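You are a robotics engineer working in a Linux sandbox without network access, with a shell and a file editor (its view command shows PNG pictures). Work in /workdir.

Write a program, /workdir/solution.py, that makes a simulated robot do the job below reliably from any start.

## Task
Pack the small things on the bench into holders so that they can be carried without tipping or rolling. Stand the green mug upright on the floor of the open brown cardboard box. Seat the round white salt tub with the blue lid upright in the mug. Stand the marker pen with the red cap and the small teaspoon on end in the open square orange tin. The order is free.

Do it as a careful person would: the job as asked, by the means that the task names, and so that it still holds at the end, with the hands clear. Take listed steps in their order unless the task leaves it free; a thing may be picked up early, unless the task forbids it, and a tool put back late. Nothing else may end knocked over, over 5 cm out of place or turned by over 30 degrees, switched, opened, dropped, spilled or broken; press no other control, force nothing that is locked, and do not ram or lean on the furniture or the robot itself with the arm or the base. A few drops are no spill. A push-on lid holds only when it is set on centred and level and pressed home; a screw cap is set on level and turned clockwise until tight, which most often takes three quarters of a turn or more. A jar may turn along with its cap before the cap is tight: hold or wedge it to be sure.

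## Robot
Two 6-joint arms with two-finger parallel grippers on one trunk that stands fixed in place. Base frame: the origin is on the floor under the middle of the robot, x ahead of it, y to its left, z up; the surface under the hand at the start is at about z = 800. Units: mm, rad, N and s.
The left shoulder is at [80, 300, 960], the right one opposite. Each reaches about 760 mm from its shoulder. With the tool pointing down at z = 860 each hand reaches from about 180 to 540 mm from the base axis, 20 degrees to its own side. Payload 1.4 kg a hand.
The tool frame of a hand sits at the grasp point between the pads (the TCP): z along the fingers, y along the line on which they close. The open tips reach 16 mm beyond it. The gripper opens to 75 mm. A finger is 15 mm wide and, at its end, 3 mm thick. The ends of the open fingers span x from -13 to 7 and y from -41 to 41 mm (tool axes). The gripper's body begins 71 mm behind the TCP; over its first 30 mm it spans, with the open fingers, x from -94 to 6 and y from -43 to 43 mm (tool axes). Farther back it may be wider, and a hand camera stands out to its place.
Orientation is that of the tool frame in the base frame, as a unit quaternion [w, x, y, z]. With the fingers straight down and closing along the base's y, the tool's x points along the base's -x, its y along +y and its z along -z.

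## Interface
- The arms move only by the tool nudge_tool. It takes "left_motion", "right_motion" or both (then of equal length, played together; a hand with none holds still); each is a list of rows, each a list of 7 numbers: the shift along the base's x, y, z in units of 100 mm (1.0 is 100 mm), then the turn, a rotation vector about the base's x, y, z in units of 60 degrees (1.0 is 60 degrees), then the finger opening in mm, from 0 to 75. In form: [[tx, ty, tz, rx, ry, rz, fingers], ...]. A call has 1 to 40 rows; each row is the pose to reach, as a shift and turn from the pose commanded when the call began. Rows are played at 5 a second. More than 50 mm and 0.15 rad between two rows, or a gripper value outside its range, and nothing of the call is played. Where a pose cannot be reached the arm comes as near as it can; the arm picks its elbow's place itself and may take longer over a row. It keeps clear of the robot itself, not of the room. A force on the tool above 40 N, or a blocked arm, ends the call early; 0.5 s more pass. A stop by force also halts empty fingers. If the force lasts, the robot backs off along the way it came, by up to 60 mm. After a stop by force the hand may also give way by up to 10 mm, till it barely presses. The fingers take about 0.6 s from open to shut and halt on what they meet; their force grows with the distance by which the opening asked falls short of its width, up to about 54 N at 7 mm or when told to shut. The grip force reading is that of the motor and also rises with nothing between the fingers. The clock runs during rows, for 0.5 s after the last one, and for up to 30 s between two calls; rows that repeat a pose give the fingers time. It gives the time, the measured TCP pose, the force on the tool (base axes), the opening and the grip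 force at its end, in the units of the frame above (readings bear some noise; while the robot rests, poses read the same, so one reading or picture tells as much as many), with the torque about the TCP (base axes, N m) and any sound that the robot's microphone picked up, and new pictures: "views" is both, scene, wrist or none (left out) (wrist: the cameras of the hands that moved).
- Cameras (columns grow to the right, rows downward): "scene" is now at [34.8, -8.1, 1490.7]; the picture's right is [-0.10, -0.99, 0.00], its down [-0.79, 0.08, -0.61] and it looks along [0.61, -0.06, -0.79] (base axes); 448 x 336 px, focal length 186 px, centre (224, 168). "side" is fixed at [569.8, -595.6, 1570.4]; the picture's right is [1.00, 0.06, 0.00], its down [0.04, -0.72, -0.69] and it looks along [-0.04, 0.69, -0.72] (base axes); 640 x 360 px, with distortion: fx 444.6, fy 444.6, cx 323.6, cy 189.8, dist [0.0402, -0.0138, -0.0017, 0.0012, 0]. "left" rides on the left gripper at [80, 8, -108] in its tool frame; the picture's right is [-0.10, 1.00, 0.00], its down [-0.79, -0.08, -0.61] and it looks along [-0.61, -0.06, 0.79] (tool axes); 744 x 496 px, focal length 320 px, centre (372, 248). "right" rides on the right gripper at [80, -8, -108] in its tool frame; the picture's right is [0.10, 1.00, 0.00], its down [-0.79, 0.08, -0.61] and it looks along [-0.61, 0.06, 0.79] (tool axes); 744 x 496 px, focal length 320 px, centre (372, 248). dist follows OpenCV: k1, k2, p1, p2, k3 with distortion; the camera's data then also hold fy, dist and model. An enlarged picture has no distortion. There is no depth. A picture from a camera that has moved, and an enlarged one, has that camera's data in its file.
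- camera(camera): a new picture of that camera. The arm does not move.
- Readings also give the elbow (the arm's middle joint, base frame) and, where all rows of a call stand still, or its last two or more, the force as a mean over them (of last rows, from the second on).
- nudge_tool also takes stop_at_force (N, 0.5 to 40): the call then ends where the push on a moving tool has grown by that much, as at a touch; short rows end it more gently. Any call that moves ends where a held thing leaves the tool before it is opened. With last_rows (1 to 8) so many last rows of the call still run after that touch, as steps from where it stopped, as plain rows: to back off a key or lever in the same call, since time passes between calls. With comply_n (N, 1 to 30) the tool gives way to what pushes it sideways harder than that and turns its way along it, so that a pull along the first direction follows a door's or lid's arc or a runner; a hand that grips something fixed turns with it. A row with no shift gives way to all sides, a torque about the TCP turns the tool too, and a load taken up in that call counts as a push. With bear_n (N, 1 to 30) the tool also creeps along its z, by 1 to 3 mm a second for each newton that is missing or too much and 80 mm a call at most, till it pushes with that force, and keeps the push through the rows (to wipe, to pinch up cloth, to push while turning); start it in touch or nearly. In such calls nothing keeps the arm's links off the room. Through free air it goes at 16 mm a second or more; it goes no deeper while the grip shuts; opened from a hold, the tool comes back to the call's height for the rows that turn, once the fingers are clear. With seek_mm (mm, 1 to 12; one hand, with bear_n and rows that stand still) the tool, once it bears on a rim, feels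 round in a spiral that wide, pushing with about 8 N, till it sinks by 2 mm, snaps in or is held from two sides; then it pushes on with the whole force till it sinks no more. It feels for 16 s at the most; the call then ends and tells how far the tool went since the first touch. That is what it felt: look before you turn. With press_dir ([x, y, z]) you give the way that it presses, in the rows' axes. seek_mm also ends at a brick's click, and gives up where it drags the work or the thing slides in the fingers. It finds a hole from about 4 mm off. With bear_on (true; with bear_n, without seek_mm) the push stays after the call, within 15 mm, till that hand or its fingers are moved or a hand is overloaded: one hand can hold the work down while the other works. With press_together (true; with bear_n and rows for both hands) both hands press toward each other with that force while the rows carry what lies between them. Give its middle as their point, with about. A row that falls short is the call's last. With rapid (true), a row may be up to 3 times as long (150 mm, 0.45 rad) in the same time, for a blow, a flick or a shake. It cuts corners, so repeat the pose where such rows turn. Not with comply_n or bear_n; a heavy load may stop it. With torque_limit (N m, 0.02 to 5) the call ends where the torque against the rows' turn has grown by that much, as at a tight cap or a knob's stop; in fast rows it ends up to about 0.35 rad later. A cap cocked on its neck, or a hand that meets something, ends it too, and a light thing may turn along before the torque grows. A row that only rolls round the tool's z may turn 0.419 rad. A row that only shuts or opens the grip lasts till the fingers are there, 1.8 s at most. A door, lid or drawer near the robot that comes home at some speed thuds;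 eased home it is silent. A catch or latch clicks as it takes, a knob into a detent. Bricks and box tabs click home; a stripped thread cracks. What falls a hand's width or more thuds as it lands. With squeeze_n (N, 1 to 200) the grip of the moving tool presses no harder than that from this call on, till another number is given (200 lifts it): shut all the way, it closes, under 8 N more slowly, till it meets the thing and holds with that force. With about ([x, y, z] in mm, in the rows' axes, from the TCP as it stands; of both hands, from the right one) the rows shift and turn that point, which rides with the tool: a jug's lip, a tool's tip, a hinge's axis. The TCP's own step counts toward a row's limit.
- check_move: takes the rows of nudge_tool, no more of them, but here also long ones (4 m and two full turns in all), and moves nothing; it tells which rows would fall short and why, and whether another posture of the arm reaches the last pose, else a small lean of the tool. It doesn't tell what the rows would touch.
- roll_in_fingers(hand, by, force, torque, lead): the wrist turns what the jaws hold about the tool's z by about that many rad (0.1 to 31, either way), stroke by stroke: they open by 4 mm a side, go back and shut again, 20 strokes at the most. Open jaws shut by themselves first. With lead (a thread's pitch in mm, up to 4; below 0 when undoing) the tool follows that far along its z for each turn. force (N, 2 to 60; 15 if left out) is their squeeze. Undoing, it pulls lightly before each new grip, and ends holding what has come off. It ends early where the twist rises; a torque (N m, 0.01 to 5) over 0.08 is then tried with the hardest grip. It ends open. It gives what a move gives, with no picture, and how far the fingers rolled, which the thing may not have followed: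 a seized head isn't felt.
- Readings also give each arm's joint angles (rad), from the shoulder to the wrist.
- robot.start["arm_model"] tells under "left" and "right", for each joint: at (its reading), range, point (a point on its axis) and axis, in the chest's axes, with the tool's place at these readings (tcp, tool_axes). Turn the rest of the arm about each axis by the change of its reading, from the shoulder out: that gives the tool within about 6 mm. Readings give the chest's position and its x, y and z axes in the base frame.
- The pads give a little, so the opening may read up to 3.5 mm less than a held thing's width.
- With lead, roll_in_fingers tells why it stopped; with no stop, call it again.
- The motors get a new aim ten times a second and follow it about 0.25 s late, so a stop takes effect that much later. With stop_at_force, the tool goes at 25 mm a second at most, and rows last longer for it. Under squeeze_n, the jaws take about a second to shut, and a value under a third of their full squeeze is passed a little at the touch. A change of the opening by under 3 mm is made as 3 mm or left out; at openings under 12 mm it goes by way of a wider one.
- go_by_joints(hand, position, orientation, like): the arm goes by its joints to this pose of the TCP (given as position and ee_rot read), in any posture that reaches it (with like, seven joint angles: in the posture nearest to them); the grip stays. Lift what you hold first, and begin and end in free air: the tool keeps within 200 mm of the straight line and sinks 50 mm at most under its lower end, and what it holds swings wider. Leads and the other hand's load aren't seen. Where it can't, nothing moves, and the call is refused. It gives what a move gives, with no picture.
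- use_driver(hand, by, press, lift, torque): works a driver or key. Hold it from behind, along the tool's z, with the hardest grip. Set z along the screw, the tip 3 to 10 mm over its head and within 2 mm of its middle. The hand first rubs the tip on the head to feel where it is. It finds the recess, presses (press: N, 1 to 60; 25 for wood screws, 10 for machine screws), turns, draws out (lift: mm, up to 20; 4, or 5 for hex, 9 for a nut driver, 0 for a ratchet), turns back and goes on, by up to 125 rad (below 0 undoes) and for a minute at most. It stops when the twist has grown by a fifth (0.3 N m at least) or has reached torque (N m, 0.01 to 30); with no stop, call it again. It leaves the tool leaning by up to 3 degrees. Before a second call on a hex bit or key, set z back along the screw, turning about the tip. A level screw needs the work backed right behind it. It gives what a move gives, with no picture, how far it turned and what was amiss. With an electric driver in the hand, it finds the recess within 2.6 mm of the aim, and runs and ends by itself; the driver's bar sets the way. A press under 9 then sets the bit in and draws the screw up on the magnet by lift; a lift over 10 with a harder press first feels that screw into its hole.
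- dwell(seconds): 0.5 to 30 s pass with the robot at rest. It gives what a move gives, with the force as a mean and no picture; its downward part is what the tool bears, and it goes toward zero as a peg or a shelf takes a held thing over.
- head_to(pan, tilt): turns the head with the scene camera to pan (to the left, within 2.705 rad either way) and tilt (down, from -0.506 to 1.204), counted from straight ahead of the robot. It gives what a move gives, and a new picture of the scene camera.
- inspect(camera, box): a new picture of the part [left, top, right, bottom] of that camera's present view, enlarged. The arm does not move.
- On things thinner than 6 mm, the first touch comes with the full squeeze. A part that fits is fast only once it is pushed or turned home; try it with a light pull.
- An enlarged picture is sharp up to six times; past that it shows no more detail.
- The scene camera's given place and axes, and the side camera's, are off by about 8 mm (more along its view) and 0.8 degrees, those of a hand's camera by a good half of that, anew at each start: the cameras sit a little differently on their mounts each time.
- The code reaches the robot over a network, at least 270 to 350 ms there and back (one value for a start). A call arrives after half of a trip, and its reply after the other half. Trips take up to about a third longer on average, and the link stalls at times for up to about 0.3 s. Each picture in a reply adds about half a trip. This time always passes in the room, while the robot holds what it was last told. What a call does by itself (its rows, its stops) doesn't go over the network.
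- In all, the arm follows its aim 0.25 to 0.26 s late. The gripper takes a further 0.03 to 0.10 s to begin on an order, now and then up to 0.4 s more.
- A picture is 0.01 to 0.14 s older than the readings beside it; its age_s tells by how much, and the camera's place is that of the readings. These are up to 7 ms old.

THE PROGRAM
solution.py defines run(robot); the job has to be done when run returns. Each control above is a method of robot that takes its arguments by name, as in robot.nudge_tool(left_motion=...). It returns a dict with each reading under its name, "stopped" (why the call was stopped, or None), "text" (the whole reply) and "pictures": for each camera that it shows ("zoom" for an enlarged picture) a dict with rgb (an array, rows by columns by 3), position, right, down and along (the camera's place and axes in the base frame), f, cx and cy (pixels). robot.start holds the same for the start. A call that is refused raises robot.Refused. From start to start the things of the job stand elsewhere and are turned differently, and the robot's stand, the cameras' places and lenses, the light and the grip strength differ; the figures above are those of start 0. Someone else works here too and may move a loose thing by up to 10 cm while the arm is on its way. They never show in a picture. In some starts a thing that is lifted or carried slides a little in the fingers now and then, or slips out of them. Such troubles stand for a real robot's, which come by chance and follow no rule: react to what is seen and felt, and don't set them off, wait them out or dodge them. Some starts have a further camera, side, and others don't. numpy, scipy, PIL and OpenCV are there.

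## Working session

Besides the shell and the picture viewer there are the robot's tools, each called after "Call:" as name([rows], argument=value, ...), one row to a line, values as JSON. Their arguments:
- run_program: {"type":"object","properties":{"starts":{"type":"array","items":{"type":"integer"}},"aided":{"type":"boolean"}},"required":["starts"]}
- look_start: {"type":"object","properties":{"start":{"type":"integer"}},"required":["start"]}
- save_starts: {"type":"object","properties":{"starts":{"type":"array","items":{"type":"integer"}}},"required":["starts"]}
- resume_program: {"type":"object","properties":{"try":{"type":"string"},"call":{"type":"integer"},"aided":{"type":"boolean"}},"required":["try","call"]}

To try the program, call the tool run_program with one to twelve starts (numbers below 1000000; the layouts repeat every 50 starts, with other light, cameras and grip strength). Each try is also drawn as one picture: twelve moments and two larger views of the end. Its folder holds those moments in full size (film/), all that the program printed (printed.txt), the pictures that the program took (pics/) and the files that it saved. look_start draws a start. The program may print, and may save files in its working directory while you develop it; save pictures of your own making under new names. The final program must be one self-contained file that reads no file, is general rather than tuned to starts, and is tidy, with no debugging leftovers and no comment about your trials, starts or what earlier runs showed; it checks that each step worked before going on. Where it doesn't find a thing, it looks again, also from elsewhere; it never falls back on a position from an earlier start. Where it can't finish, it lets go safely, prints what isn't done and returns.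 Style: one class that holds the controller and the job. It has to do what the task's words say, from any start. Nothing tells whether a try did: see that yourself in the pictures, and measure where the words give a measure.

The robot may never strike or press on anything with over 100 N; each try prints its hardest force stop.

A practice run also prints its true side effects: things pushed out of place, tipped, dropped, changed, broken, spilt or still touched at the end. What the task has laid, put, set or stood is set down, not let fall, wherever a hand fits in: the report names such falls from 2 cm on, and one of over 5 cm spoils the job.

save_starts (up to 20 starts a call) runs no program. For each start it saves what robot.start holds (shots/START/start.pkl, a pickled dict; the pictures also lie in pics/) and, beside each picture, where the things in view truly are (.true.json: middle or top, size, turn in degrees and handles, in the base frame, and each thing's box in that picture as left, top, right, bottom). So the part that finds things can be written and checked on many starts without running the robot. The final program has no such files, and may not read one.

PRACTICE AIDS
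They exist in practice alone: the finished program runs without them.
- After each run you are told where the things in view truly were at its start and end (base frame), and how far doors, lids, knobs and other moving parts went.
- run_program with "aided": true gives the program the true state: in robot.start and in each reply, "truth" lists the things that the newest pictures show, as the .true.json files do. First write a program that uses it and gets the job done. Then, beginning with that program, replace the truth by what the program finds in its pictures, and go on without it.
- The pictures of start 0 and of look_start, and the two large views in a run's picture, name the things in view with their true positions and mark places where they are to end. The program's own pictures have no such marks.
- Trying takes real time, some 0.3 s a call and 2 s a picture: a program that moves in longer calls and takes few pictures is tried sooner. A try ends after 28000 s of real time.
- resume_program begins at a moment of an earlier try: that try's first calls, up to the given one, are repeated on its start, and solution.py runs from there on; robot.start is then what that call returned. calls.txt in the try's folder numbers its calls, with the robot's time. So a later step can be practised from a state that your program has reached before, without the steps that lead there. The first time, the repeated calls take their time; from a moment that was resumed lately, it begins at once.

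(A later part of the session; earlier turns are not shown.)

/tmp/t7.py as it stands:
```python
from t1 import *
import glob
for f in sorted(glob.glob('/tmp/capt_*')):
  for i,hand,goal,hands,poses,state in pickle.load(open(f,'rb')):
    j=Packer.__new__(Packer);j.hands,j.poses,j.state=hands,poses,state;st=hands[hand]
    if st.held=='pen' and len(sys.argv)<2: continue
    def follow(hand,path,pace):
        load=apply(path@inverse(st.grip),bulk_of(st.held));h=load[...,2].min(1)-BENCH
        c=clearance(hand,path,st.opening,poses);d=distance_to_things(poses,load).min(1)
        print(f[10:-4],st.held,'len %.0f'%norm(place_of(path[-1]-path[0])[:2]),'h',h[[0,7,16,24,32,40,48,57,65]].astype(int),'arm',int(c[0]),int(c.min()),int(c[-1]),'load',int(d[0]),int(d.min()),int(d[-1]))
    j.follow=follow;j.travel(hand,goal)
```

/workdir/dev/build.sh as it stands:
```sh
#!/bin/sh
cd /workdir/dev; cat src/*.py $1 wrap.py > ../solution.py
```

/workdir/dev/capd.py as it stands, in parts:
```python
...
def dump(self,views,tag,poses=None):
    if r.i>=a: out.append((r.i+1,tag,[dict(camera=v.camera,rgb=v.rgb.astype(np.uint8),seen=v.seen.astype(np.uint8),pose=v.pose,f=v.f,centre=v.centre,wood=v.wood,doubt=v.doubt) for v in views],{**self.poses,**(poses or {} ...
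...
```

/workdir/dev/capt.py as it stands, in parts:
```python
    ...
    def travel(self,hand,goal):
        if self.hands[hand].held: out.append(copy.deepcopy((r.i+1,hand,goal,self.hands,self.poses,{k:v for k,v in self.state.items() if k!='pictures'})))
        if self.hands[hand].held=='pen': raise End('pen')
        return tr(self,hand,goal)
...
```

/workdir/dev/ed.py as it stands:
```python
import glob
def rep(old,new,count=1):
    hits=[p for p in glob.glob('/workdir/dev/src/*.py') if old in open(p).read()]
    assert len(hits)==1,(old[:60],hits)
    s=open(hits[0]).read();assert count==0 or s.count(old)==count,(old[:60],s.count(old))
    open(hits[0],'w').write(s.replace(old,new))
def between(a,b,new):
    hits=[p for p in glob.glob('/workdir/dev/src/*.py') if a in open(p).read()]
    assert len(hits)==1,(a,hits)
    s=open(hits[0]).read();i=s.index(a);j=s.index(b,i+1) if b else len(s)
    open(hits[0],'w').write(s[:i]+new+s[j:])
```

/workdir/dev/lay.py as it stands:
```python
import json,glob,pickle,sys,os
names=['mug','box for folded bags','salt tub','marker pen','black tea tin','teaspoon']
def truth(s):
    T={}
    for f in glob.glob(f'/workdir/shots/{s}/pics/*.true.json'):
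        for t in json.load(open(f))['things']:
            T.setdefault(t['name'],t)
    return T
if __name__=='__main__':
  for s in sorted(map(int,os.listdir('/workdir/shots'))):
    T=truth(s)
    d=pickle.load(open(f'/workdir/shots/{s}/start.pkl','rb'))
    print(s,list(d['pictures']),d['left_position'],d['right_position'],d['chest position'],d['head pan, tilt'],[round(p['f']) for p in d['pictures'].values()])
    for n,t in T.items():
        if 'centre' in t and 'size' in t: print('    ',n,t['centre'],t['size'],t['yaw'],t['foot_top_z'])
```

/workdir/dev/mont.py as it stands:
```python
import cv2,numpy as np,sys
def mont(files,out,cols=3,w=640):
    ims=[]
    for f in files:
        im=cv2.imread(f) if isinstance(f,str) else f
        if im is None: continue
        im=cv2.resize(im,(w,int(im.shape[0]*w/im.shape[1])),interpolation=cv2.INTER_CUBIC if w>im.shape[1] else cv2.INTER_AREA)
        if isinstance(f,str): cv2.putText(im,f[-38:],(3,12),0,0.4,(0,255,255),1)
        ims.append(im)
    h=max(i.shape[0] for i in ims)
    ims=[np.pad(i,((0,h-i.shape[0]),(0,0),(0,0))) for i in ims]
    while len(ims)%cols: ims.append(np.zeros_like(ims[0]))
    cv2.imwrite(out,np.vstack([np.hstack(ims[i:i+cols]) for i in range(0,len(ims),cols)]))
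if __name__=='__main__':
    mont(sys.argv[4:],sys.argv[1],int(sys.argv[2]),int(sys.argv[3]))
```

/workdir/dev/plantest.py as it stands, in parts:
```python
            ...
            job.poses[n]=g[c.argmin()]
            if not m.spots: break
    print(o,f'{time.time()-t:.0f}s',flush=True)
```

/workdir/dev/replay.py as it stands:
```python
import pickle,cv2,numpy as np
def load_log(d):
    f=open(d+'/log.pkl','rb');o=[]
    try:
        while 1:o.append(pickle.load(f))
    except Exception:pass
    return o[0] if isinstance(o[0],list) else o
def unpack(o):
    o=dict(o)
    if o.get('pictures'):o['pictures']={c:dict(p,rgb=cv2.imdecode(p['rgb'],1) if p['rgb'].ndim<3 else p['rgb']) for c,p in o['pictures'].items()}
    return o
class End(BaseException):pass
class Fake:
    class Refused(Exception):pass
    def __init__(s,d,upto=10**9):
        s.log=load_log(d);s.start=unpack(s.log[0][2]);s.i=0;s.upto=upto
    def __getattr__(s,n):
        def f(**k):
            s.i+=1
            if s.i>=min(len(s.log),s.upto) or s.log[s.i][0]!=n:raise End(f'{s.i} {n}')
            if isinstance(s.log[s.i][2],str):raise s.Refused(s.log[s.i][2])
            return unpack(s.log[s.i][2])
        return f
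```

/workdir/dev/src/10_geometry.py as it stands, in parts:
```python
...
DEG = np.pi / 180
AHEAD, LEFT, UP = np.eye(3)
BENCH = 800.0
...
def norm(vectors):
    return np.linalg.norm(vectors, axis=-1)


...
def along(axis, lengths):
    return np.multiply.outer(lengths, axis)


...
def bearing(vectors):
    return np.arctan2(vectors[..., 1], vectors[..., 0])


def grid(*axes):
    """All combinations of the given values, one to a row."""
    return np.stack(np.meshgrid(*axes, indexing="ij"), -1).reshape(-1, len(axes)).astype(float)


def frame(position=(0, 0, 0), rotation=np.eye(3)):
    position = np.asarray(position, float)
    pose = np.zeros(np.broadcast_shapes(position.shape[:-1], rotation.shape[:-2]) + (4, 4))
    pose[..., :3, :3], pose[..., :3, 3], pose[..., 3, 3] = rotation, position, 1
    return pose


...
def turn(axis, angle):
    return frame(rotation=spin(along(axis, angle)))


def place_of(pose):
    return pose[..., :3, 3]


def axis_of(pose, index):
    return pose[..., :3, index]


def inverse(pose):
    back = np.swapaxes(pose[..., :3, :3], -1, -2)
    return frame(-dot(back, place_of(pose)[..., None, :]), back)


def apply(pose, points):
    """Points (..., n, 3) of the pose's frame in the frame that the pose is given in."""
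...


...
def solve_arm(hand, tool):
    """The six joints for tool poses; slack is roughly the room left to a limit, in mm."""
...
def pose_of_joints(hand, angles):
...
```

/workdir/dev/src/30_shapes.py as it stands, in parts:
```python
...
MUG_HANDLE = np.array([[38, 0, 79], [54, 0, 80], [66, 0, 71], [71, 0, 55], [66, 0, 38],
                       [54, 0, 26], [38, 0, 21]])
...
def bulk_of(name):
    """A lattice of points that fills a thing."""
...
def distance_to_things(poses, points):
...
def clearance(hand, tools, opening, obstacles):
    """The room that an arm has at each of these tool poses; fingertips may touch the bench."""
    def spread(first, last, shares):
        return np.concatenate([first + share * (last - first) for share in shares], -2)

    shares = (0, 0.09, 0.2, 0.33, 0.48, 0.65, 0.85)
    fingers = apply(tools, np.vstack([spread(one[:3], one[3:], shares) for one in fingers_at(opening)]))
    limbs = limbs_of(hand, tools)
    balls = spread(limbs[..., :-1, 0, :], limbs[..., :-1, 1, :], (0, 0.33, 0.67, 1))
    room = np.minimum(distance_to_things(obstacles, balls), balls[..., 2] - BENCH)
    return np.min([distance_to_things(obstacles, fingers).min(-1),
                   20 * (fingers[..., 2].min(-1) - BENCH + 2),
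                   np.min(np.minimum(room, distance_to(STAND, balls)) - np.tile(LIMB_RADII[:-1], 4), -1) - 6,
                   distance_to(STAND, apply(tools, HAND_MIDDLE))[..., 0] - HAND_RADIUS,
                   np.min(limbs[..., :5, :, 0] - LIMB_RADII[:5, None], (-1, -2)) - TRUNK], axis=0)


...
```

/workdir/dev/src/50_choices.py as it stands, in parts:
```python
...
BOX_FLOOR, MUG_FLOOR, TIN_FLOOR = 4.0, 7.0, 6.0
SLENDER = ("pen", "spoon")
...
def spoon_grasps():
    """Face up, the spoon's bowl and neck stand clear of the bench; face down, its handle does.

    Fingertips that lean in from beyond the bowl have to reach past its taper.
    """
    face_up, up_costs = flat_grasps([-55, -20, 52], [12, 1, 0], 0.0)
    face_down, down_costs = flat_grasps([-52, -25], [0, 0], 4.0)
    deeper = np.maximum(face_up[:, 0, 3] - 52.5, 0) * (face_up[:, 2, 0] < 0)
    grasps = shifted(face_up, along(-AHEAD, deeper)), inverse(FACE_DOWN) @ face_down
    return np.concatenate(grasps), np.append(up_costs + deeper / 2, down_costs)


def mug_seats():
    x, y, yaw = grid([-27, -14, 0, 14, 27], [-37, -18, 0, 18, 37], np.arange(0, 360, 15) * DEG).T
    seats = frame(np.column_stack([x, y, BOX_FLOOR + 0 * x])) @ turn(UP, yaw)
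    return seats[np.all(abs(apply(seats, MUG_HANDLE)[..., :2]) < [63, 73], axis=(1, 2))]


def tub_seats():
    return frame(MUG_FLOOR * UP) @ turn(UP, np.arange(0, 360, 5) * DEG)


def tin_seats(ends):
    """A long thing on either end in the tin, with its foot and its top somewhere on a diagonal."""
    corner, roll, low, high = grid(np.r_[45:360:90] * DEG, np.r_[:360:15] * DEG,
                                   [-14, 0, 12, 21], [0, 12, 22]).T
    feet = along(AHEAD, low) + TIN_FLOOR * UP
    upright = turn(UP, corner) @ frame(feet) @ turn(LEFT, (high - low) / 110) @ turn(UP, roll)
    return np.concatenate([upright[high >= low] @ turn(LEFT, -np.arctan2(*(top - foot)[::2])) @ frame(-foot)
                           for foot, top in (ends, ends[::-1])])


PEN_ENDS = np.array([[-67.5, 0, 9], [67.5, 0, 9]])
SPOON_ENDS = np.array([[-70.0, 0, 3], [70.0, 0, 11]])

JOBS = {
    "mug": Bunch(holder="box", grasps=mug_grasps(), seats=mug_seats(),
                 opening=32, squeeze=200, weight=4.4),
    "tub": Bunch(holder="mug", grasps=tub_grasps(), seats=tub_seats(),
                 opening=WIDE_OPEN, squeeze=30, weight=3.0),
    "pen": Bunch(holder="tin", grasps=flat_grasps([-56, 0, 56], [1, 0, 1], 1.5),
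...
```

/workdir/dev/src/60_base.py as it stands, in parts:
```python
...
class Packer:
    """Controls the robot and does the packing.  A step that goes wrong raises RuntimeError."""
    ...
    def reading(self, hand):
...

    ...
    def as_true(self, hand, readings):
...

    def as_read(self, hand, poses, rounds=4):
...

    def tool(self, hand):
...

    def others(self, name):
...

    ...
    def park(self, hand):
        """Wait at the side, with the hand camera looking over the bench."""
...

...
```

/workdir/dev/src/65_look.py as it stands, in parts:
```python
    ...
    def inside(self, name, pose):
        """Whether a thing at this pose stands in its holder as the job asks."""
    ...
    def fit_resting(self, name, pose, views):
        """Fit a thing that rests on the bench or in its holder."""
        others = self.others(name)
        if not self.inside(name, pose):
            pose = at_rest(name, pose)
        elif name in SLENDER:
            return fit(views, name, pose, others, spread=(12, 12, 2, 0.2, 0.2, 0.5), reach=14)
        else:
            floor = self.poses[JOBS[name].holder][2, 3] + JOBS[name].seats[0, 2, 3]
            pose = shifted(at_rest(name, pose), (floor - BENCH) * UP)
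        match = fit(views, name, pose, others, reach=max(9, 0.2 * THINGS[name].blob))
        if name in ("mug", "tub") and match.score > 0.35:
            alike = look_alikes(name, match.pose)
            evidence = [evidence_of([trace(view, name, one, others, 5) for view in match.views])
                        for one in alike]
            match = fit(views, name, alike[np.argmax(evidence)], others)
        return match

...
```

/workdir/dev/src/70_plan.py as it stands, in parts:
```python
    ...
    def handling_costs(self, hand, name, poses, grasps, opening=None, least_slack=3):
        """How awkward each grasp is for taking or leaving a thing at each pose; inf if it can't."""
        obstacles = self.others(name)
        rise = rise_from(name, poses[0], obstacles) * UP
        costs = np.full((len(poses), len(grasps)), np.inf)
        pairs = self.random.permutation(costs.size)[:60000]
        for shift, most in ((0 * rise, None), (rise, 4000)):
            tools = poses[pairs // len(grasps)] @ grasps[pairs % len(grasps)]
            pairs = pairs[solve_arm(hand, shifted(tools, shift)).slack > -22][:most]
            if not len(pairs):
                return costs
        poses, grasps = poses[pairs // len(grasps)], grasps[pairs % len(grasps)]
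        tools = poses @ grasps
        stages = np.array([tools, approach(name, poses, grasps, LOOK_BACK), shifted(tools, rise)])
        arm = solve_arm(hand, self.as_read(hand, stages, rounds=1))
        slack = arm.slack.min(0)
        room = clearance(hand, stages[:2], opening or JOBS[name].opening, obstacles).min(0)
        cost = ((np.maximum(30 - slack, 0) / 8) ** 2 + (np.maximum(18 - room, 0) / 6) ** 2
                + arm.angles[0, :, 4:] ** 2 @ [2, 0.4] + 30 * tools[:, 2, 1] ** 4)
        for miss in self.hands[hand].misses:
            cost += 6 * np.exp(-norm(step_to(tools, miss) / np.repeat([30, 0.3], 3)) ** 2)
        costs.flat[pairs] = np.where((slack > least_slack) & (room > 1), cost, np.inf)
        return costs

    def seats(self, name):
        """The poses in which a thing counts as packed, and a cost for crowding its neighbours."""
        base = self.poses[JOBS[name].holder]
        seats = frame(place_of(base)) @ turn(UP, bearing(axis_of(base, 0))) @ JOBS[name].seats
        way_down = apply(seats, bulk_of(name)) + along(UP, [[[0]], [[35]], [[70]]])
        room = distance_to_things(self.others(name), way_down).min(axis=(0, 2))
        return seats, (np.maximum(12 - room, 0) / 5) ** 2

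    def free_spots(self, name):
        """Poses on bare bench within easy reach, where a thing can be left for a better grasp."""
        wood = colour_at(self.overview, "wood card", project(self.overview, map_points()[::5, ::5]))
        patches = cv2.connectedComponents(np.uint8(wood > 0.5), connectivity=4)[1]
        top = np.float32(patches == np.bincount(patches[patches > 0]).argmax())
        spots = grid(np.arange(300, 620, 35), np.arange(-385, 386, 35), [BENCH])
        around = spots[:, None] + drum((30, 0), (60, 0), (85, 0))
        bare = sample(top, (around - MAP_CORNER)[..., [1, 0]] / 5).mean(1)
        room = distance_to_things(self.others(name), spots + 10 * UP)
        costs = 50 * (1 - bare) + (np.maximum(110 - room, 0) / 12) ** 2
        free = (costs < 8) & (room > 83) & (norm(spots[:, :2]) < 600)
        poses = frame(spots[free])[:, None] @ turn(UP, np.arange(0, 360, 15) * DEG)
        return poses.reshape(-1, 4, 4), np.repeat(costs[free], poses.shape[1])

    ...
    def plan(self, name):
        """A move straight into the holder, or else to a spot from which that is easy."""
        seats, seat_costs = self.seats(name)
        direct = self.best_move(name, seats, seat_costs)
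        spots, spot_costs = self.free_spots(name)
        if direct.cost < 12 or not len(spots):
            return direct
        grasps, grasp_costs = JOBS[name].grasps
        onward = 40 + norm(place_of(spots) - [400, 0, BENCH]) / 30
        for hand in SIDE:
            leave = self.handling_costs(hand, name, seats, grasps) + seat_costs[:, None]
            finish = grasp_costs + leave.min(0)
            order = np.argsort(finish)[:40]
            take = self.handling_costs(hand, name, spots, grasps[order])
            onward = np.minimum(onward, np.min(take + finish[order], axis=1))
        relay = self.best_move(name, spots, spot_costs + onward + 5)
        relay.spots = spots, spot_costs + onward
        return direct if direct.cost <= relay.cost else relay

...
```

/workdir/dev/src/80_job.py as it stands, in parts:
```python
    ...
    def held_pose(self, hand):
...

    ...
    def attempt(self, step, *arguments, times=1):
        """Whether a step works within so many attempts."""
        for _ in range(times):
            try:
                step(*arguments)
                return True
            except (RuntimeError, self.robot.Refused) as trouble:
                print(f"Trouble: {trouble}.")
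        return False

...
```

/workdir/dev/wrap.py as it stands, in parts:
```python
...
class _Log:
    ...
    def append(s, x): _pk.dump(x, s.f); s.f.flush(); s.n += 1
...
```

```bash
cd /workdir/dev && python3 - <<'E'
from ed import *
between('    def travel(self, hand, goal):','    def park(','''    def travel(self, hand, goal):
        """Go to a pose by evenly turning joints, with the arm raised only as far as the way needs."""
        state = self.hands[hand]
        ends = solve_arm(hand, np.array([self.reading(hand), self.as_read(hand, goal)])).angles
        raises = np.linspace(0, 0.58, 9) ** 1.3 if state.held else [0, 0.08, 0.18, 0.3, 0.5]
        routes = []
        for raised in grid(raises, raises):
            stops = np.insert(ends, 1, ends - along(np.eye(6)[1], raised), axis=0)
            angles = np.concatenate([np.linspace(*stops[i:i + 2], n) for i, n in enumerate((8, 50, 8))])
            path = self.as_true(hand, pose_of_joints(hand, angles))
            room, height = clearance(hand, path, state.opening, self.poses), 0
            if state.held:
                load = apply(path @ inverse(state.grip), bulk_of(state.held))
                height = load[..., 2].min(1) - BENCH
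                room = np.min([room, distance_to_things(self.poses, load).min(1), 1.2 * height], axis=0)
            risk = 1 + (np.maximum(35 - room, 0) / 8) ** 2 + (height / 100) ** 2
            squeeze = max(min(room[0], room[-1], 15) - 7 - room.min(), 0)
            if squeeze < 12:
                routes.append((norm(np.diff(angles, axis=0)) @ risk[1:] + 10 * squeeze, path))
        if not routes:
            raise RuntimeError(f"the {hand} arm has no clear way")
        self.follow(hand, min(routes, key=lambda route: route[0])[1], 26 if state.held else 38)

''')
E
./build.sh; cd /tmp; time python3 t7.py
```

```text
037_start108 mug len 184 h [ 33 109 113 116 120 123 127 131 114] arm 53 53 109 load 34 26 30
037_start108 tub len 245 h [ 32  32  59  83 103 120 132 142 125] arm 78 78 118 load 156 27 27
037_start110 mug len 257 h [ 28 105 110 114 119 123 128 133 115] arm 61 61 108 load 68 30 40
037_start110 tub len 292 h [ 30  30  66  94 115 127 130 125 125] arm 88 88 115 load 160 27 27
037_start114 mug len 332 h [ 31  49  67  85 104 124 143 164 114] arm 62 62 80 load 191 27 30
037_start114 tub len 283 h [ 32  44  70  93 112 127 138 145 125] arm 45 45 96 load 78 25 27
037_start117 mug len 239 h [ 34 127 123 121 119 117 116 114 114] arm 44 44 79 load 66 27 40
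037_start117 tub len 275 h [ 33  42  70  94 113 128 137 142 125] arm 91 91 95 load 139 27 27
039_start119 mug len 270 h [ 32 121 123 123 123 122 119 115 115] arm 18 18 101 load 80 29 29
039_start119 tub len 298 h [ 31  31  70 100 122 133 134 125 125] arm 47 47 121 load 48 27 27
039_start121 mug len 378 h [ 34  52  70  87 104 121 138 157 114] arm 85 61 82 load 43 26 30
039_start121 tub len 177 h [ 32 107 118 125 129 131 130 125 125] arm 73 73 89 load 47 27 27
039_start122 mug len 257 h [ 32 112 118 123 125 124 121 114 114] arm 56 56 76 load 72 30 30
039_start122 tub len 225 h [ 31  79  97 112 122 128 129 125 125] arm 60 60 122 load 70 27 27
039_start124 mug len 285 h [ 32 121 125 126 125 122 117 109  42] arm 38 33 60 load 79 37 54
039_start124 mug len 172 h [ 31  93 103 112 119 125 129 132 114] arm 68 68 106 load 60 29 30
039_start124 tub len 349 h [ 32  32  76 110 132 141 140 125 125] arm 47 47 119 load 226 27 27
039_start126 mug len 150 h [33 33 35 37 39 40 41 42 42] arm 103 39 39 load 178 65 65
039_start126 mug len 306 h [ 34 111 114 117 120 124 127 131 115] arm 38 38 105 load 73 32 40
039_start126 tub len 303 h [ 33  42  69  92 111 125 136 142 125] arm 90 90 97 load 87 27 27
039_start127 mug len 351 h [ 39  59 103 133 148 146 127  88  42] arm 43 43 73 load 119 26 74
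039_start127 mug len 549 h [ 34 162 153 145 138 130 123 115 115] arm 61 61 105 load 65 30 33
039_start127 tub len 337 h [ 34  42  70  93 112 126 136 140 125] arm 42 42 121 load 72 26 27
039_start150 mug len 149 h [ 26  78  86  94 101 107 113 119  43] arm 59 26 31 load 103 56 61
039_start166 mug len 248 h [ 33 119 118 117 117 116 115 114 114] arm 65 65 98 load 72 27 29
039_start166 tub len 300 h [ 34  34  69  97 117 128 131 125 125] arm 75 75 120 load 121 27 27
real	0m17.886s
user	0m17.284s
sys	0m0.780s
```

```bash
cd /workdir/runs/039_start119; ls | grep -v '^v0'; ls film | tail -8; ls pics | tail -4; grep -rl '"tilt"' . | head
```

```text
calls.txt
film
film.png
log.pkl
out.txt
pics
printed.txt
solution.py
04_104s.png
05_133s.png
06_167s.png
07_209s.png
08_265s.png
09_310s.png
10_388s.png
11_473s.png
419_zoom.json
419_zoom.png
420_zoom.json
420_zoom.png
```

```bash
cd /workdir && cat > solution.py <<'E'
def run(robot):
    for t in robot.camera(camera="scene")["truth"]:
        if any(k in t["name"] for k in ("spoon", "pen", "tin", "tub")): print(t)
E
cd dev; cat > seats.py <<'E'
import glob,re
for f in sorted(glob.glob('/workdir/runs/03[0179]*/out.txt')):
    t=open(f).read()
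    print(f.split('/')[3],[l.strip() for l in t.split('\n') if l.startswith('  unloaded')][-1])
E
```

```text
(no output)
```

Call:
resume_program(try="039_start119", call=378, aided=true)

```text
start 119: the program ran to its end; ended at 472 s after 1 calls; force stops 0; side effects: none; picture: runs/040_start119/film.png
truly, at the start (base frame, mm): mug middle [687.0, -35.0, 847.0], turned -61.0 degrees; bag box top [644.0, 210.0, 804.0], turned 64.0 degrees; salt tub middle [319.0, 235.0, 861.0], turned -179.0 degrees; marker pen middle [298.0, 89.0, 809.0], turned -122.0 degrees; black tea tin middle [500.0, -24.0, 856.0], turned 10.0 degrees; teaspoon middle [366.0, -217.0, 807.0], turned 80.0 degrees; box for folded bags middle [644.0, 210.0, 845.0], turned 64.0 degrees; lid middle [730.0, -280.0, 809.0], turned -90.0 degrees; flour scoop middle [710.0, -445.0, 821.0], turned 0.0 degrees; rubber stamp middle [580.0, -590.0, 839.0], turned -90.0 degrees; left packing bench drawer middle [573.0, 88.0, 672.0], slid to 0.0 (shut 0.0, open 620.0); right packing bench drawer middle [573.0, -628.0, 672.0], slid to 0.0 (shut 0.0, open 620.0)
truly, at the end (base frame, mm): mug middle [629.0, 229.0, 851.0], turned -53.0 degrees; bag box top [644.0, 210.0, 804.0], turned 64.0 degrees; salt tub middle [622.0, 241.0, 872.0], turned -162.0 degrees; marker pen middle [514.0, -31.0, 870.0], turned 143.0 degrees; black tea tin middle [500.0, -24.0, 856.0], turned 10.0 degrees; teaspoon middle [498.0, -25.0, 863.0], turned 62.0 degrees; rubber stamp middle [580.0, -590.0, 839.0], turned -90.0 degrees; box for folded bags middle [644.0, 210.0, 845.0], turned 64.0 degrees
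truly, parts that move: left packing bench drawer slides from 0 (shut) to 620 (open) mm: 0 at the start, 0 to 0 on the way, 0 at the end; right packing bench drawer slides from 0 (shut) to 620 (open) mm: 0 at the start, 0 to 0 on the way, 0 at the end; price checker switch turns from -7 (shut) to 7 (open) degrees: -7 at the start, -7 to -7 on the way, -7 at the end
{'name': 'salt tub', 'centre': [622.0, 241.0, 872.0], 'size': [58.0, 58.0, 122.0], 'yaw': -162.0, 'tilt': 0, 'foot_top_z': [811.0, 933.0]}
{'name': 'marker pen', 'centre': [514.0, -31.0, 870.0], 'size': [135.0, 20.0, 18.0], 'yaw': 143.0, 'tilt': 70, 'foot_top_z': [802.0, 937.0]}
{'name': 'black tea tin', 'centre': [500.0, -24.0, 856.0], 'size': [74.0, 74.0, 113.0], 'yaw': 10.0, 'tilt': 0, 'foot_top_z': [800.0, 913.0]}
{'name': 'teaspoon', 'centre': [498.0, -25.0, 863.0], 'size': [140.0, 29.0, 14.0], 'yaw': 62.0, 'tilt': 64, 'foot_top_z': [798.0, 928.0], 'handles': [[493.0, -35.0, 847.0]]}
```

```bash
cd /workdir/dev && ./build.sh && cat > capr.py <<'E'
# capture the packer's state at each release of pen/spoon into the tin
import sys,importlib.util,io,contextlib,os,copy
from replay import *
for run in sys.argv[1:]:
    d='/workdir/runs/'+run
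    spec=importlib.util.spec_from_file_location('s',d+'/solution.py');S=importlib.util.module_from_spec(spec);spec.loader.exec_module(S)
    r=Fake(d);out=[];rel=S.Packer.release;low=S.Packer.lower;G=[None]
    def lower(self,hand,goal):
        G[0]=goal@S.inverse(self.hands[hand].grip);return low(self,hand,goal)
    def release(self,hand):
        n=self.hands[hand].held
        if n in('pen','spoon') and self.inside(n,self.held_pose(hand)): out.append(copy.deepcopy((r.i+1,n,hand,G[0],self.held_pose(hand),self.tool(hand),self.poses)))
        return rel(self,hand)
    S.Packer.release=release;S.Packer.lower=lower;S.Packer.dump=lambda *a:None
    with contextlib.redirect_stdout(io.StringIO()):
        try: S.Packer(r).run()
        except End as e: pass
    pickle.dump(out,open(f'/tmp/capr_{run}.pkl','wb'))
E
export OMP_NUM_THREADS=1 OPENBLAS_NUM_THREADS=1
nohup sh -c "python3 capr.py $(cd ../runs; echo 037_*) & python3 capr.py $(cd ../runs; echo 039_*); wait" > /tmp/capr.txt 2>&1 &
sleep 560; ls /tmp/capr_* | wc -l
```

```text
14
```

```bash
while pgrep -f capr.py >/dev/null; do sleep 5; if [ $(ls /tmp/capr_* | wc -l) = 18 ]; then break; fi; done; cd /tmp; cat > t8.py <<'E'
from t1 import *
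import glob
Z=dict(zip([108,109,110,111,114,115,116,117,118,119,121,122,123,124,126,127,150,166],zip([869,870,870,870,868,870,868,870,871,870,872,871,871,871,869,870,870,868],[873,864,866,862,862,873,873,864,874,863,866,873,865,874,872,866,873,864])))
rows=[]
for f in sorted(glob.glob('/tmp/capr_*')):
    s=int(f.split('start')[1][:-4])
    for i,n,hand,goal,held,tool,poses in pickle.load(open(f,'rb')):
        E=SPOON_ENDS if n=='spoon' else PEN_ENDS;T=inverse(poses['tin'])
        g=apply(T@goal,E);g=g[np.argsort(g[:,2])];h=apply(T@held,E);h=h[np.argsort(h[:,2])]
        pen=''
        if n=='spoon':
            p=apply(T@poses['pen'],PEN_ENDS);p=p[np.argsort(p[:,2])];pen=f' pen {p[0,:2].round()} {p[1,:2].round()} face {(T@held)[:2,2]}'
        rows.append(f"{n} {Z[s][n=='spoon']} s{s} goal {g[0,:2].round()} {g[1,:2].round()} held {h[0].round()} {h[1,:2].round()} fing {(T@tool)[:3,2]}"+pen)
print('\n'.join(sorted(rows)).replace('. ',' ').replace('.]',']').replace('  ',' '))
E
python3 t8.py
```

```text
pen 868 s114 goal [-10 10] [ 2 -2] held [-8 6 4] [ 3 -4] fing [ 0.3 -0.9 -0.2]
pen 868 s116 goal [-10 -10] [12 12] held [ -8 -12  5] [13 11] fing [ 0.8 -0.1 -0.6]
pen 868 s166 goal [-10 -10] [12 13] held [ -9 -12  5] [13 12] fing [ 0.8 -0.1 -0.6]
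pen 869 s108 goal [-10 10] [ 12 -13] held [-9 7 4] [ 12 -13] fing [ 0.5 -0.9 0 ]
pen 869 s126 goal [10 10] [-12 -13] held [8 3 4] [-13 -15] fing [-0.1 -0.6 -0.8]
pen 870 s109 goal [-10 10] [ 2 -2] held [-6 6 2] [ 4 -4] fing [ 0.9 -0.5 -0.1]
pen 870 s110 goal [-10 10] [ 2 -2] held [-6 9 4] [ 3 -3] fing [ 1 -0.3 -0.1]
pen 870 s111 goal [-10 10] [ 2 -2] held [-8 6 4] [ 3 -4] fing [ 0.5 -0.9 -0.2]
pen 870 s115 goal [-10 10] [ 2 -2] held [-8 6 2] [ 3 -3] fing [ 0.2 -0.9 -0.2]
pen 870 s117 goal [10 10] [-2 -2] held [8 7 4] [-3 -3] fing [-0.5 -0.8 -0.2]
pen 870 s119 goal [-10 10] [ 2 -2] held [-7 6 4] [ 4 -4] fing [ 0.7 -0.7 -0.4]
pen 870 s127 goal [-9 10] [ 2 -2] held [-9 6 6] [ 2 -4] fing [ 0.2 -1 -0.1]
pen 870 s150 goal [10 10] [-2 -2] held [10 10 -3] [-2 -3] fing [-0.6 -0.6 -0.5]
pen 871 s118 goal [-0 -0] [ 0 -0] held [ 0 -3 0] [ 1 -1] fing [-0 -1 -0.1]
pen 871 s122 goal [-0 -0] [ 10 -10] held [ 1 -4 5] [ 10 -11] fing [ 0.5 -0.9 0 ]
pen 871 s123 goal [-0 -0] [-0 -0] held [-2 -4 4] [-1 -2] fing [-0.3 -0.9 -0.2]
pen 871 s124 goal [-10 10] [ 2 -2] held [-5 12 2] [ 4 -1] fing [ 1 -0.3 -0.1]
pen 872 s121 goal [0 0] [0 0] held [5 0 2] [2 0] fing [ 0.9 0.3 -0.2]
spoon 862 s111 goal [-15 -15] [-16 -16] held [-11 -16 -1] [-15 -16] fing [ 1  0.3 -0 ] pen [-12 10] [ 27 -28] face [-1 -0.3]
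spoon 862 s114 goal [-15 -15] [-16 -16] held [-10 -12 -1] [-14 -14] fing [ 0.6 0.6 -0.4] pen [-8 6] [ 2 -4] face [-0.7 -0.7]
spoon 863 s119 goal [-15 -15] [-16 -16] held [-10 -14 -0] [-14 -16] fing [ 0.9 0.5 -0 ] pen [-6 4] [ 27 -28] face [-0.9 -0.5]
spoon 864 s109 goal [-15 -15] [-16 -15] held [-10 -12  1] [-14 -14] fing [ 0.9 0.5 -0.1] pen [-10  8] [ 26 -28] face [-0.9 -0.5]
spoon 864 s117 goal [-15 15] [-16 16] held [-14  9 -0] [-16 14] fing [ 0.7 -0.7 -0 ] pen [8 6] [-2 -4] face [-0.7 0.7]
spoon 864 s166 goal [-16 14] [-16 15] held [-13 10  1] [-15 14] fing [ 0.9 -0.5 -0.2] pen [-11 -12] [26 28] face [-0.9 0.5]
spoon 865 s123 goal [-14 15] [-15 16] held [-10 12  2] [-14 15] fing [ 0.7 -0.7 -0 ] pen [-3 -1] [-3 -6] face [-0.7 0.7]
spoon 866 s110 goal [ 15 -15] [ 16 -16] held [ 19 -15  2] [ 16 -16] fing [ 0.9 -0.5 0.1] pen [-6 8] [ 3 -3] face [-0.9 0.5]
spoon 866 s121 goal [-15 -15] [-16 -16] held [-10 -14  0] [-15 -15] fing [ 1  0.2 -0 ] pen [5 2] [9 0] face [-1 -0.3]
spoon 866 s127 goal [ 14 -16] [ 15 -17] held [ 14 -18 -2] [ 15 -17] fing [ 0.7 -0.7 -0 ] pen [-9 5] [ 1 -4] face [-0.7 0.7]
spoon 872 s126 goal [ 14 -15] [ 15 -16] held [ 18 -12 -1] [ 16 -15] fing [ 1  0.2 -0.1] pen [ 7 11] [-29 -28] face [-1 -0.2]
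spoon 873 s108 goal [15 15] [16 16] held [19 14 0] [18 15] fing [ 0.7 -0.4 -0.6] pen [-13  8] [ 28 -27] face [-0.9 0.5]
spoon 873 s115 goal [14 16] [15 16] held [19 15 -0] [17 16] fing [ 0.8 -0.4 -0.3] pen [-11  6] [ 28 -25] face [-0.9 0.5]
spoon 873 s116 goal [-14 15] [-15 16] held [-12 13  6] [-15 16] fing [ 0.6 -0.7 -0.4] pen [ -6 -14] [29 27] face [-0.7 0.7]
spoon 873 s122 goal [15 15] [15 16] held [21 17 -1] [18 16] fing [ 1  0 -0.3] pen [ 14 -13] [-35 28] face [-1 -0]
spoon 873 s150 goal [ 15 -15] [ 16 -16] held [ 11 -18  0] [ 15 -17] fing [-0.9 -0.5 -0 ] pen [ 7 15] [-28 -27] face [0.9 0.5]
spoon 874 s118 goal [-15 15] [-16 16] held [-12 12  0] [-15 15] fing [ 0.7 -0.7 -0 ] pen [ 0 -1] [ 1 -5] face [-0.7 0.7]
spoon 874 s124 goal [ 15 -15] [ 16 -16] held [ 20 -15  0] [ 17 -17] fing [ 0.7 -0.7 -0.1] pen [-9 13] [-6 10] face [-0.7 0.7]
```

```bash
cd /workdir/dev && export OMP_NUM_THREADS=1 OPENBLAS_NUM_THREADS=1; grep -n "\.seats\b" src/*.py; python3 - <<'E'
from ed import *
between('def mug_seats','PEN_ENDS =','''def mug_seats():
    x, y, yaw = grid([-27, -14, 0, 14, 27], [-37, -18, 0, 18, 37], np.arange(0, 360, 15) * DEG).T
    seats = frame(np.column_stack([x, y, BOX_FLOOR + 0 * x])) @ turn(UP, yaw)
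    return seats[np.all(abs(apply(seats, MUG_HANDLE)[..., :2]) < [63, 73], axis=(1, 2))], 0


def tub_seats():
    return frame(MUG_FLOOR * UP) @ turn(UP, np.arange(0, 360, 5) * DEG), 0


def tin_seats(ends):
    """A long thing on either end in the tin, with its foot and its top somewhere on a diagonal.

    It stays steepest if it already leans into the corner that its foot is nearest to.
    """
    stances = np.array([[14, 30, 0], [8, 24, 0], [0, 16, 2], [0, 26, 2], [0, 0, 6],
                        [-14, 0, 8], [-14, 12, 8], [-14, 22, 8], [21, 22, 12]])
    corner, roll, index = grid(np.r_[45:360:90] * DEG, np.r_[:360:15] * DEG, range(len(stances))).T
    low, high, costs = stances[index.astype(int)].T
    feet = along(AHEAD, low) + TIN_FLOOR * UP
    upright = turn(UP, corner) @ frame(feet) @ turn(LEFT, (high - low) / 110) @ turn(UP, roll)
    seats = [upright @ turn(LEFT, -np.arctan2(*(top - foot)[::2])) @ frame(-foot)
             for foot, top in (ends, ends[::-1])]
    return np.concatenate(seats), np.tile(costs, 2)


''')
rep('JOBS[name].seats[0, 2, 3]','JOBS[name].seats[0][0, 2, 3]')
between('    def seats(self, name):','    def free_spots','''    def seats(self, name):
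        """The poses in which a thing counts as packed, and their costs, which grow with crowding."""
        base, (seats, costs) = self.poses[JOBS[name].holder], JOBS[name].seats
        seats = frame(place_of(base)) @ turn(UP, bearing(axis_of(base, 0))) @ seats
        way_down = apply(seats, bulk_of(name)) + along(UP, [[[0]], [[35]], [[70]]])
        room = distance_to_things(self.others(name), way_down).min(axis=(0, 2))
        return seats, costs + (np.maximum(12 - room, 0) / 5) ** 2

''')
s=open('plantest.py').read()
s=s.replace("            if not m.spots: break","""            if not m.spots and n in SLENDER:
                E=apply(inverse(job.poses['tin'])@job.poses[n],PEN_ENDS if n=='pen' else SPOON_ENDS);E=E[np.argsort(E[:,2])];b=apply(job.poses[n],bulk_of(n))
                o+=' (%.0f %.0f)>(%.0f %.0f)'%tuple(E[:,:2].ravel())+''.join(' %s%.0f'%(k[0],distance_to_things({k:job.poses[k]},b).min()) for k in('tin','pen') if k!=n)
                o+=' c%.0f'%clearance(m.hand,job.poses[n]@m.grasp,JOBS[n].opening,job.others(n))
            if not m.spots: break""")
open('plantest.py','w').write(s)
E
./build.sh; (python3 plantest.py pen,spoon $(seq 0 19) > /tmp/pa.txt & python3 plantest.py pen,spoon $(seq 20 39) > /tmp/pb.txt; wait); cat /tmp/pa.txt /tmp/pb.txt | sed 's/ s[0-9]\+//g; s/ [0-9]*s$//; s/pen //; s/spoon //'
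```

```text
src/65_look.py:23:            floor = self.poses[JOBS[name].holder][2, 3] + JOBS[name].seats[0, 2, 3]
src/65_look.py:44:            seats, others = self.seats(name)[0][::5], self.others(name)
src/70_plan.py:30:        seats = frame(place_of(base)) @ turn(UP, bearing(axis_of(base, 0))) @ JOBS[name].seats
src/70_plan.py:77:        seats, seat_costs = self.seats(name)
src/80_job.py:87:        goals, costs = spots or self.seats(name)
 0 | L7 -21 x59 77 (0 0)>(-14 14) t11 c9 | R18 42 x52 -51 (-10 -10)>(-24 -24) t2 p-0 c4
 1 | L6 -14 x58 84 (-0 0)>(14 -14) t11 c9 | R11 -14 x54 81 (10 10)>(24 24) t4 p2 c6
 2 | R12 35 x-60 -47 (0 0)>(-14 14) t11 c7 | R9 -7 x53 84 (10 -10)>(24 -24) t2 p1 c8
 3 | R6 -7 x-57 89 (6 6)>(19 19) t9 c6 | R10 7 x52 88 (10 -10)>(24 -24) t1 p-1 c8
 4 | L6 0 x56 84 (-6 -6)>(-19 -19) t9 c6 | R11 7 x52 88 (10 -10)>(24 -24) t1 p-1 c8
 5 | L6 7 x56 89 (0 -0)>(14 -14) t11 c9 | R9 -14 x54 77 (-10 10)>(-24 24) t2 p1 c7
 6 | R6 0 x56 84 (6 -6)>(19 -19) t9 c6 | R7 -7 x53 86 (-10 -10)>(-24 -24) t2 p4 c8
 7 | L7 7 x56 89 (0 0)>(14 -14) t11 c9 | R15 -28 x56 63 (-10 10)>(-24 24) t2 p1 c7
 8 | L11 0 > L6 7 x56 90 (6 -6)>(19 -19) t7 c8 | R9 -21 x55 72 (-10 10)>(-24 24) t2 p5 c7
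 9 | R10 -14 x58 84 (0 0)>(14 -14) t11 c9 | R14 -28 x56 51 (-10 10)>(-24 24) t1 p-1 c6
10 | L6 0 x56 84 (-6 -6)>(-19 -19) t9 c6 | R9 7 x52 92 (10 10)>(24 24) t1 p7 c6
11 | L6 0 x56 83 (6 6)>(19 19) t7 c7 | R14 -21 x-23 80 (-10 -10)>(-24 -24) t5 p3 c1
12 | R6 0 x-56 84 (-6 6)>(-19 19) t9 c6 | R14 14 > R7 -7 x53 86 (-10 -10)>(-24 -24) t2 p4 c8
13 | R6 7 x-56 90 (-6 6)>(-19 19) t7 c8 | R10 0 x52 89 (-10 -10)>(-24 -24) t2 p1 c7
14 | L7 0 x-56 83 (-6 -6)>(-19 -19) t7 c7 | R10 -35 x57 56 (10 10)>(24 24) t2 p5 c6
15 | L9 -21 x-59 77 (-0 -0)>(-14 14) t11 c8 | R14 0 x52 79 (10 10)>(24 24) t1 p-2 c7
16 | L11 14 > L6 7 x56 90 (-6 -6)>(-19 -19) t7 c8 | R13 -7 > L7 -7 x53 88 (10 10)>(24 24) t4 p7 c7
17 | L6 7 x-56 89 (-6 -6)>(-19 -19) t5 c8 | R8 -7 x53 87 (-10 10)>(-24 24) t3 p4 c7
18 | L6 -7 x57 89 (-6 -6)>(-19 -19) t9 c6 | R8 0 x52 89 (10 10)>(24 24) t2 p4 c7
19 | L6 7 x56 89 (0 0)>(14 -14) t11 c9 | R9 -7 x53 88 (-10 -10)>(-24 -24) t4 p2 c7
20 | L12 28 > R6 7 x56 91 (6 -6)>(19 -19) t9 c6 | R14 0 > R8 -7 x53 86 (-10 -10)>(-24 -24) t2 p4 c8
21 | R11 21 > R6 7 x56 90 (-6 6)>(-19 19) t7 c8 | R14 0 > R7 -7 x53 86 (10 -10)>(24 -24) t2 p6 c8
22 | L7 7 x-56 90 (6 6)>(19 19) t7 c8 | R24 28 x52 -59 (10 -10)>(24 -24) t2 p1 c2
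23 | L6 0 x-56 84 (-6 6)>(-19 19) t9 c6 | R7 -7 x53 88 (6 -6)>(20 -20) t5 p4 c8
24 | R5 0 x56 84 (6 6)>(19 19) t9 c6 | R14 21 > L8 -7 x53 88 (-6 -6)>(-20 -20) t5 p4 c8
25 | L6 7 x56 90 (6 6)>(19 19) t7 c8 | R9 -14 x54 79 (-10 -10)>(-24 -24) t2 p5 c7
26 | L16 14 > L5 -14 x58 84 (-0 0)>(14 -14) t11 c9 | R14 42 > R9 -7 x53 88 (10 10)>(24 24) t4 p2 c7
27 | L8 -7 x-57 89 (6 -6)>(19 -19) t9 c6 | R11 -21 x-23 66 (-10 -10)>(-24 -24) t7 p4 c3
28 | L11 14 > L6 7 x56 89 (0 -0)>(14 -14) t11 c9 | L15 0 > L9 -7 x53 88 (-10 10)>(-24 24) t4 p2 c7
29 | R12 21 x58 -61 (-6 6)>(-19 19) t5 c4 | R16 -28 x-24 59 (-10 -10)>(-24 -24) t7 p3 c2
30 | L8 -14 x58 82 (-6 6)>(-19 19) t9 c6 | R8 -7 x53 82 (10 -10)>(24 -24) t2 p4 c7
31 | L13 21 > L6 7 x-56 89 (6 -6)>(19 -19) t5 c8 | L12 -7 x53 88 (-10 10)>(-24 24) t4 p8 c7
32 | L6 7 x-56 90 (6 -6)>(19 -19) t7 c8 | R14 28 > R7 -14 x54 79 (-10 10)>(-24 24) t2 p5 c7
33 | R6 7 x56 89 (-0 -0)>(14 14) t11 c9 | R10 -14 x54 81 (-10 -10)>(-24 -24) t4 p2 c6
34 | R11 42 x-61 -44 (-0 -0)>(14 14) t12 c5 | R16 -7 x-21 80 (10 -10)>(24 -24) t7 p1 c1
35 | R5 7 x56 90 (6 6)>(19 19) t7 c8 | R8 -7 x53 86 (-10 -10)>(-24 -24) t2 p6 c8
36 | R15 -21 > R6 7 x-56 89 (-0 0)>(14 14) t11 c9 | R10 -7 x53 88 (-10 -10)>(-24 -24) t4 p2 c7
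37 | L6 -7 x-57 90 (-6 -6)>(-19 -19) t7 c7 | R15 0 > R9 -7 x53 88 (10 -10)>(24 -24) t4 p2 c7
38 | L6 7 x-56 90 (6 -6)>(19 -19) t7 c8 | R16 -35 x-25 66 (-10 10)>(-24 24) t5 p3 c2
39 | L13 42 > L5 7 x-56 90 (-6 6)>(-19 19) t7 c8 | R14 -28 x-24 73 (10 -10)>(24 -24) t5 p3 c2
```

```bash
cd /workdir/dev && export OMP_NUM_THREADS=1 OPENBLAS_NUM_THREADS=1; python3 - <<'E'
from ed import *
rep('[[14, 30, 0], [8, 24, 0]','[[14, 28, 0], [8, 24, 0]')
rep("shares = (0, 0.09, 0.2, 0.33, 0.48, 0.65, 0.85)","shares = np.linspace(0, 0.9, 14) ** 1.4")
rep('''(np.maximum(18 - room, 0) / 6) ** 2
                + arm.angles''','''(np.maximum(18 - room, 0) / 6) ** 2
                + np.maximum(5 - room, 0) ** 2 / 2 + arm.angles''')
rep('''        costs = 50 * (1 - bare) + (np.maximum(110 - room, 0) / 12) ** 2
        free = (costs < 8) & (room > 83) & (norm(spots[:, :2]) < 600)
''','''        costs = 50 * (1 - bare) + (np.maximum(110 - room, 0) / 12) ** 2
        free = (costs < 8) & (room > 83) & (norm(spots[:, :2]) < 600)
        costs += norm(spots - place_of(self.poses[name])) / 120
''')
rep('spot_costs + onward + 5','spot_costs + onward + 4')
rep('except (RuntimeError, self.robot.Refused) as trouble:','except (RuntimeError, ValueError, cv2.error, self.robot.Refused) as trouble:')
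E
./build.sh; (python3 plantest.py mug,tub,pen,spoon $(seq 0 19) > /tmp/pa.txt & python3 plantest.py mug,tub,pen,spoon $(seq 20 39) > /tmp/pb.txt; wait); cat /tmp/pa.txt /tmp/pb.txt | sed 's/ s-\?[0-9]\+//g; s/ [0-9]*s$//; s/pen //; s/spoon //; s/mug //; s/tub //; s/>([^)]*)//g; s/(tow[^)]*)//'
```

```text
 0 |  R17 66 > L3 58 | L6 70 | L8 -28 x60 70 (0 0) t11 c9 | R17 21 > R9 -14 x54 80 (-10 -10) t4 p2 c7
 1 | L1 50 | L6 70 | L7 7 x-56 89 (-0 0) t11 c9 | R10 -21 x55 73 (10 10) t4 p2 c6
 2 |  L13 66 | L7 70 | R12 35 x-60 -47 (0 0) t11 c7 | R9 -7 x53 87 (10 10) t4 p2 c8
 3 |  INF | L50 15 > L49 15 > L49 15 > | R6 7 x-56 90 (-6 -6) t7 c8 | R9 0 x52 90 (10 10) t3 p5 c6
 4 |  R13 66 > L0 40 | L6 70 | L6 7 x56 90 (6 -6) t7 c8 | R8 -14 x54 78 (-10 10) t3 p5 c7
 5 |  INF | R50 46 > R48 28 > R48 28 > | L6 7 x56 89 (0 -0) t11 c9 | R10 -7 x53 87 (-10 -10) t4 p2 c8
 6 | L1 50 | R6 70 | R6 0 x56 84 (6 -6) t9 c6 | R7 -7 x53 85 (-10 -10) t3 p4 c7
 7 |  INF | L52 15 > L51 15 > L51 15 > | L7 7 x56 89 (0 0) t11 c9 | R15 -35 x57 59 (-10 -10) t4 p2 c5
 8 | L0 40 | L7 62 | L11 -7 > L5 7 x56 90 (6 -6) t7 c8 | R9 -21 x55 71 (-10 10) t3 p5 c6
 9 | L0 28 | L7 54 | L6 7 x56 89 (-0 0) t11 c9 | R10 -7 x53 82 (-10 -10) t2 p1 c6
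10 | L1 50 | L6 62 | L6 0 x56 84 (-6 -6) t9 c6 | R10 7 x52 92 (10 10) t2 p7 c6
11 | L1 50 | L6 70 | L6 7 x56 90 (6 6) t7 c8 | R16 14 > R7 -7 x53 85 (-10 -10) t3 p5 c7
12 | L0 40 | L7 62 | R6 7 x-56 90 (6 6) t7 c8 | R17 0 > R7 -7 x53 85 (-10 -10) t3 p6 c7
13 | R13 58 > L1 50 | L6 70 | R5 7 x-56 90 (-6 6) t7 c8 | R9 0 x52 90 (-10 -10) t3 p2 c6
14 | R6 66 | R6 70 | L6 7 x-56 90 (-6 -6) t7 c8 | R11 -35 x57 57 (-10 10) t3 p3 c5
15 | L2 58 | L6 70 | L6 0 x56 84 (-6 -6) t9 c6 | R10 -14 x54 80 (-10 10) t4 p1 c7
16 | L2 58 | L7 54 | L11 28 > L6 0 x56 83 (-6 -6) t7 c7 | R15 7 > L7 -7 x53 87 (10 10) t4 p7 c8
17 |  L14 66 | L7 62 | L6 7 x-56 89 (-6 -6) t5 c8 | R7 -7 x53 86 (-10 10) t3 p4 c6
18 | L7 66 | L7 54 | L6 -7 x57 89 (-6 -6) t9 c6 | R9 -7 x53 83 (10 10) t3 p4 c7
19 | L7 66 | L8 54 | L6 -21 x-59 77 (0 0) t11 c9 | R11 0 x52 87 (10 -10) t2 p0 c5
20 |  INF | L48 28 > R46 28 > L46 28 > | R14 28 > R6 7 x56 91 (6 -6) t9 c6 | R14 0 > R8 -7 x53 85 (-10 -10) t3 p4 c7
21 | L1 50 | L6 70 | R12 28 > L6 -7 x-57 91 (-6 -6) t5 c8 | R16 0 > R10 7 x52 92 (10 10) t2 p6 c6
22 | L1 50 | L7 54 | L7 7 x-56 90 (6 6) t7 c8 | R31 -7 x-56 83 (-10 10) t6 p-3 c5
23 |  R25 66 > L1 50 | L6 70 | L5 7 x-56 90 (6 6) t7 c8 | R9 0 x52 87 (-10 -10) t2 p5 c5
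24 |  R14 66 > L1 50 | L8 54 | R5 0 x56 84 (6 6) t9 c6 | R13 14 > R7 -14 x54 78 (10 -10) t3 p4 c7
25 | L6 66 | L6 70 | L6 7 x-56 90 (6 6) t7 c8 | R8 -14 x54 78 (-10 -10) t3 p5 c7
26 | R10 58 > L1 50 | L7 62 | L10 42 x-61 -41 (0 0) t12 c7 | R20 14 > R10 -7 x53 72 (-10 -10) t3 p-1 c7
27 | L10 66 | L8 54 | L8 -7 x-57 89 (6 -6) t9 c6 | R17 0 x-56 88 (-10 -10) t7 p4 c10
28 | L2 58 | L6 70 | L7 7 x-56 89 (0 -0) t11 c9 | L16 21 > R10 -14 x54 80 (-10 -10) t4 p2 c7
29 | R9 40 > L1 50 | L6 70 | L7 -14 x-58 84 (-0 -0) t11 c9 | R19 -14 x-57 73 (-10 -10) t5 p2 c9
30 | R12 58 > L0 40 | L8 54 | L7 -14 x58 84 (0 0) t11 c9 | R7 -7 x53 87 (-10 -10) t4 p2 c8
31 |  INF | L46 15 > L44 15 > L44 15 > | L14 28 > L6 0 x-56 83 (6 -6) t7 c7 | L13 -7 x53 85 (-10 10) t3 p6 c7
32 | L7 66 | L7 62 | L6 7 x-56 90 (6 -6) t7 c8 | R16 28 > R8 -7 x53 85 (-10 -10) t3 p3 c7
33 |  R13 66 > L0 40 | L7 54 | R6 -7 x57 75 (-0 -0) t11 c8 | R9 -14 x54 80 (-10 -10) t4 p2 c7
34 | L3 58 | L6 70 | R11 42 x-61 -44 (-0 -0) t12 c5 | R19 -14 > R12 -7 x53 87 (-10 10) t4 p-0 c8
35 |  R17 66 > L1 50 | L6 70 | R5 7 x56 90 (6 6) t7 c8 | R8 -7 x53 87 (-10 -10) t4 p7 c8
36 | R10 58 > L0 40 | L6 70 | R7 -14 x-58 84 (-0 0) t11 c9 | R11 -7 x53 72 (10 10) t3 p-1 c7
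37 |  R17 66 > L1 50 | L6 70 | L5 7 x-56 90 (6 6) t7 c8 | R16 0 > L7 -7 x53 87 (-10 -10) t4 p7 c8
38 | R8 50 > L2 58 | L8 62 | L6 7 x-56 90 (6 -6) t7 c8 | R17 -14 > R10 -21 x55 69 (-10 10) t3 p5 c6
39 | L4 58 | L6 70 | L15 42 > L5 7 x-56 90 (-6 6) t7 c8 | R18 0 > R8 -14 x54 78 (10 -10) t3 p5 c7
```

```bash
cd /workdir/dev && python3 - <<'E'
from ed import *
rep('[-55, -20, 52], [12, 1, 0]','[-55, -20, 52], [15, 1, 0]')
E
./build.sh; rm -f /tmp/capd_* /tmp/capt_*; rm -rf ../runs/02[0-9]_*/pics ../runs/03[0-6]_*/pics
```

```text
(no output)
```

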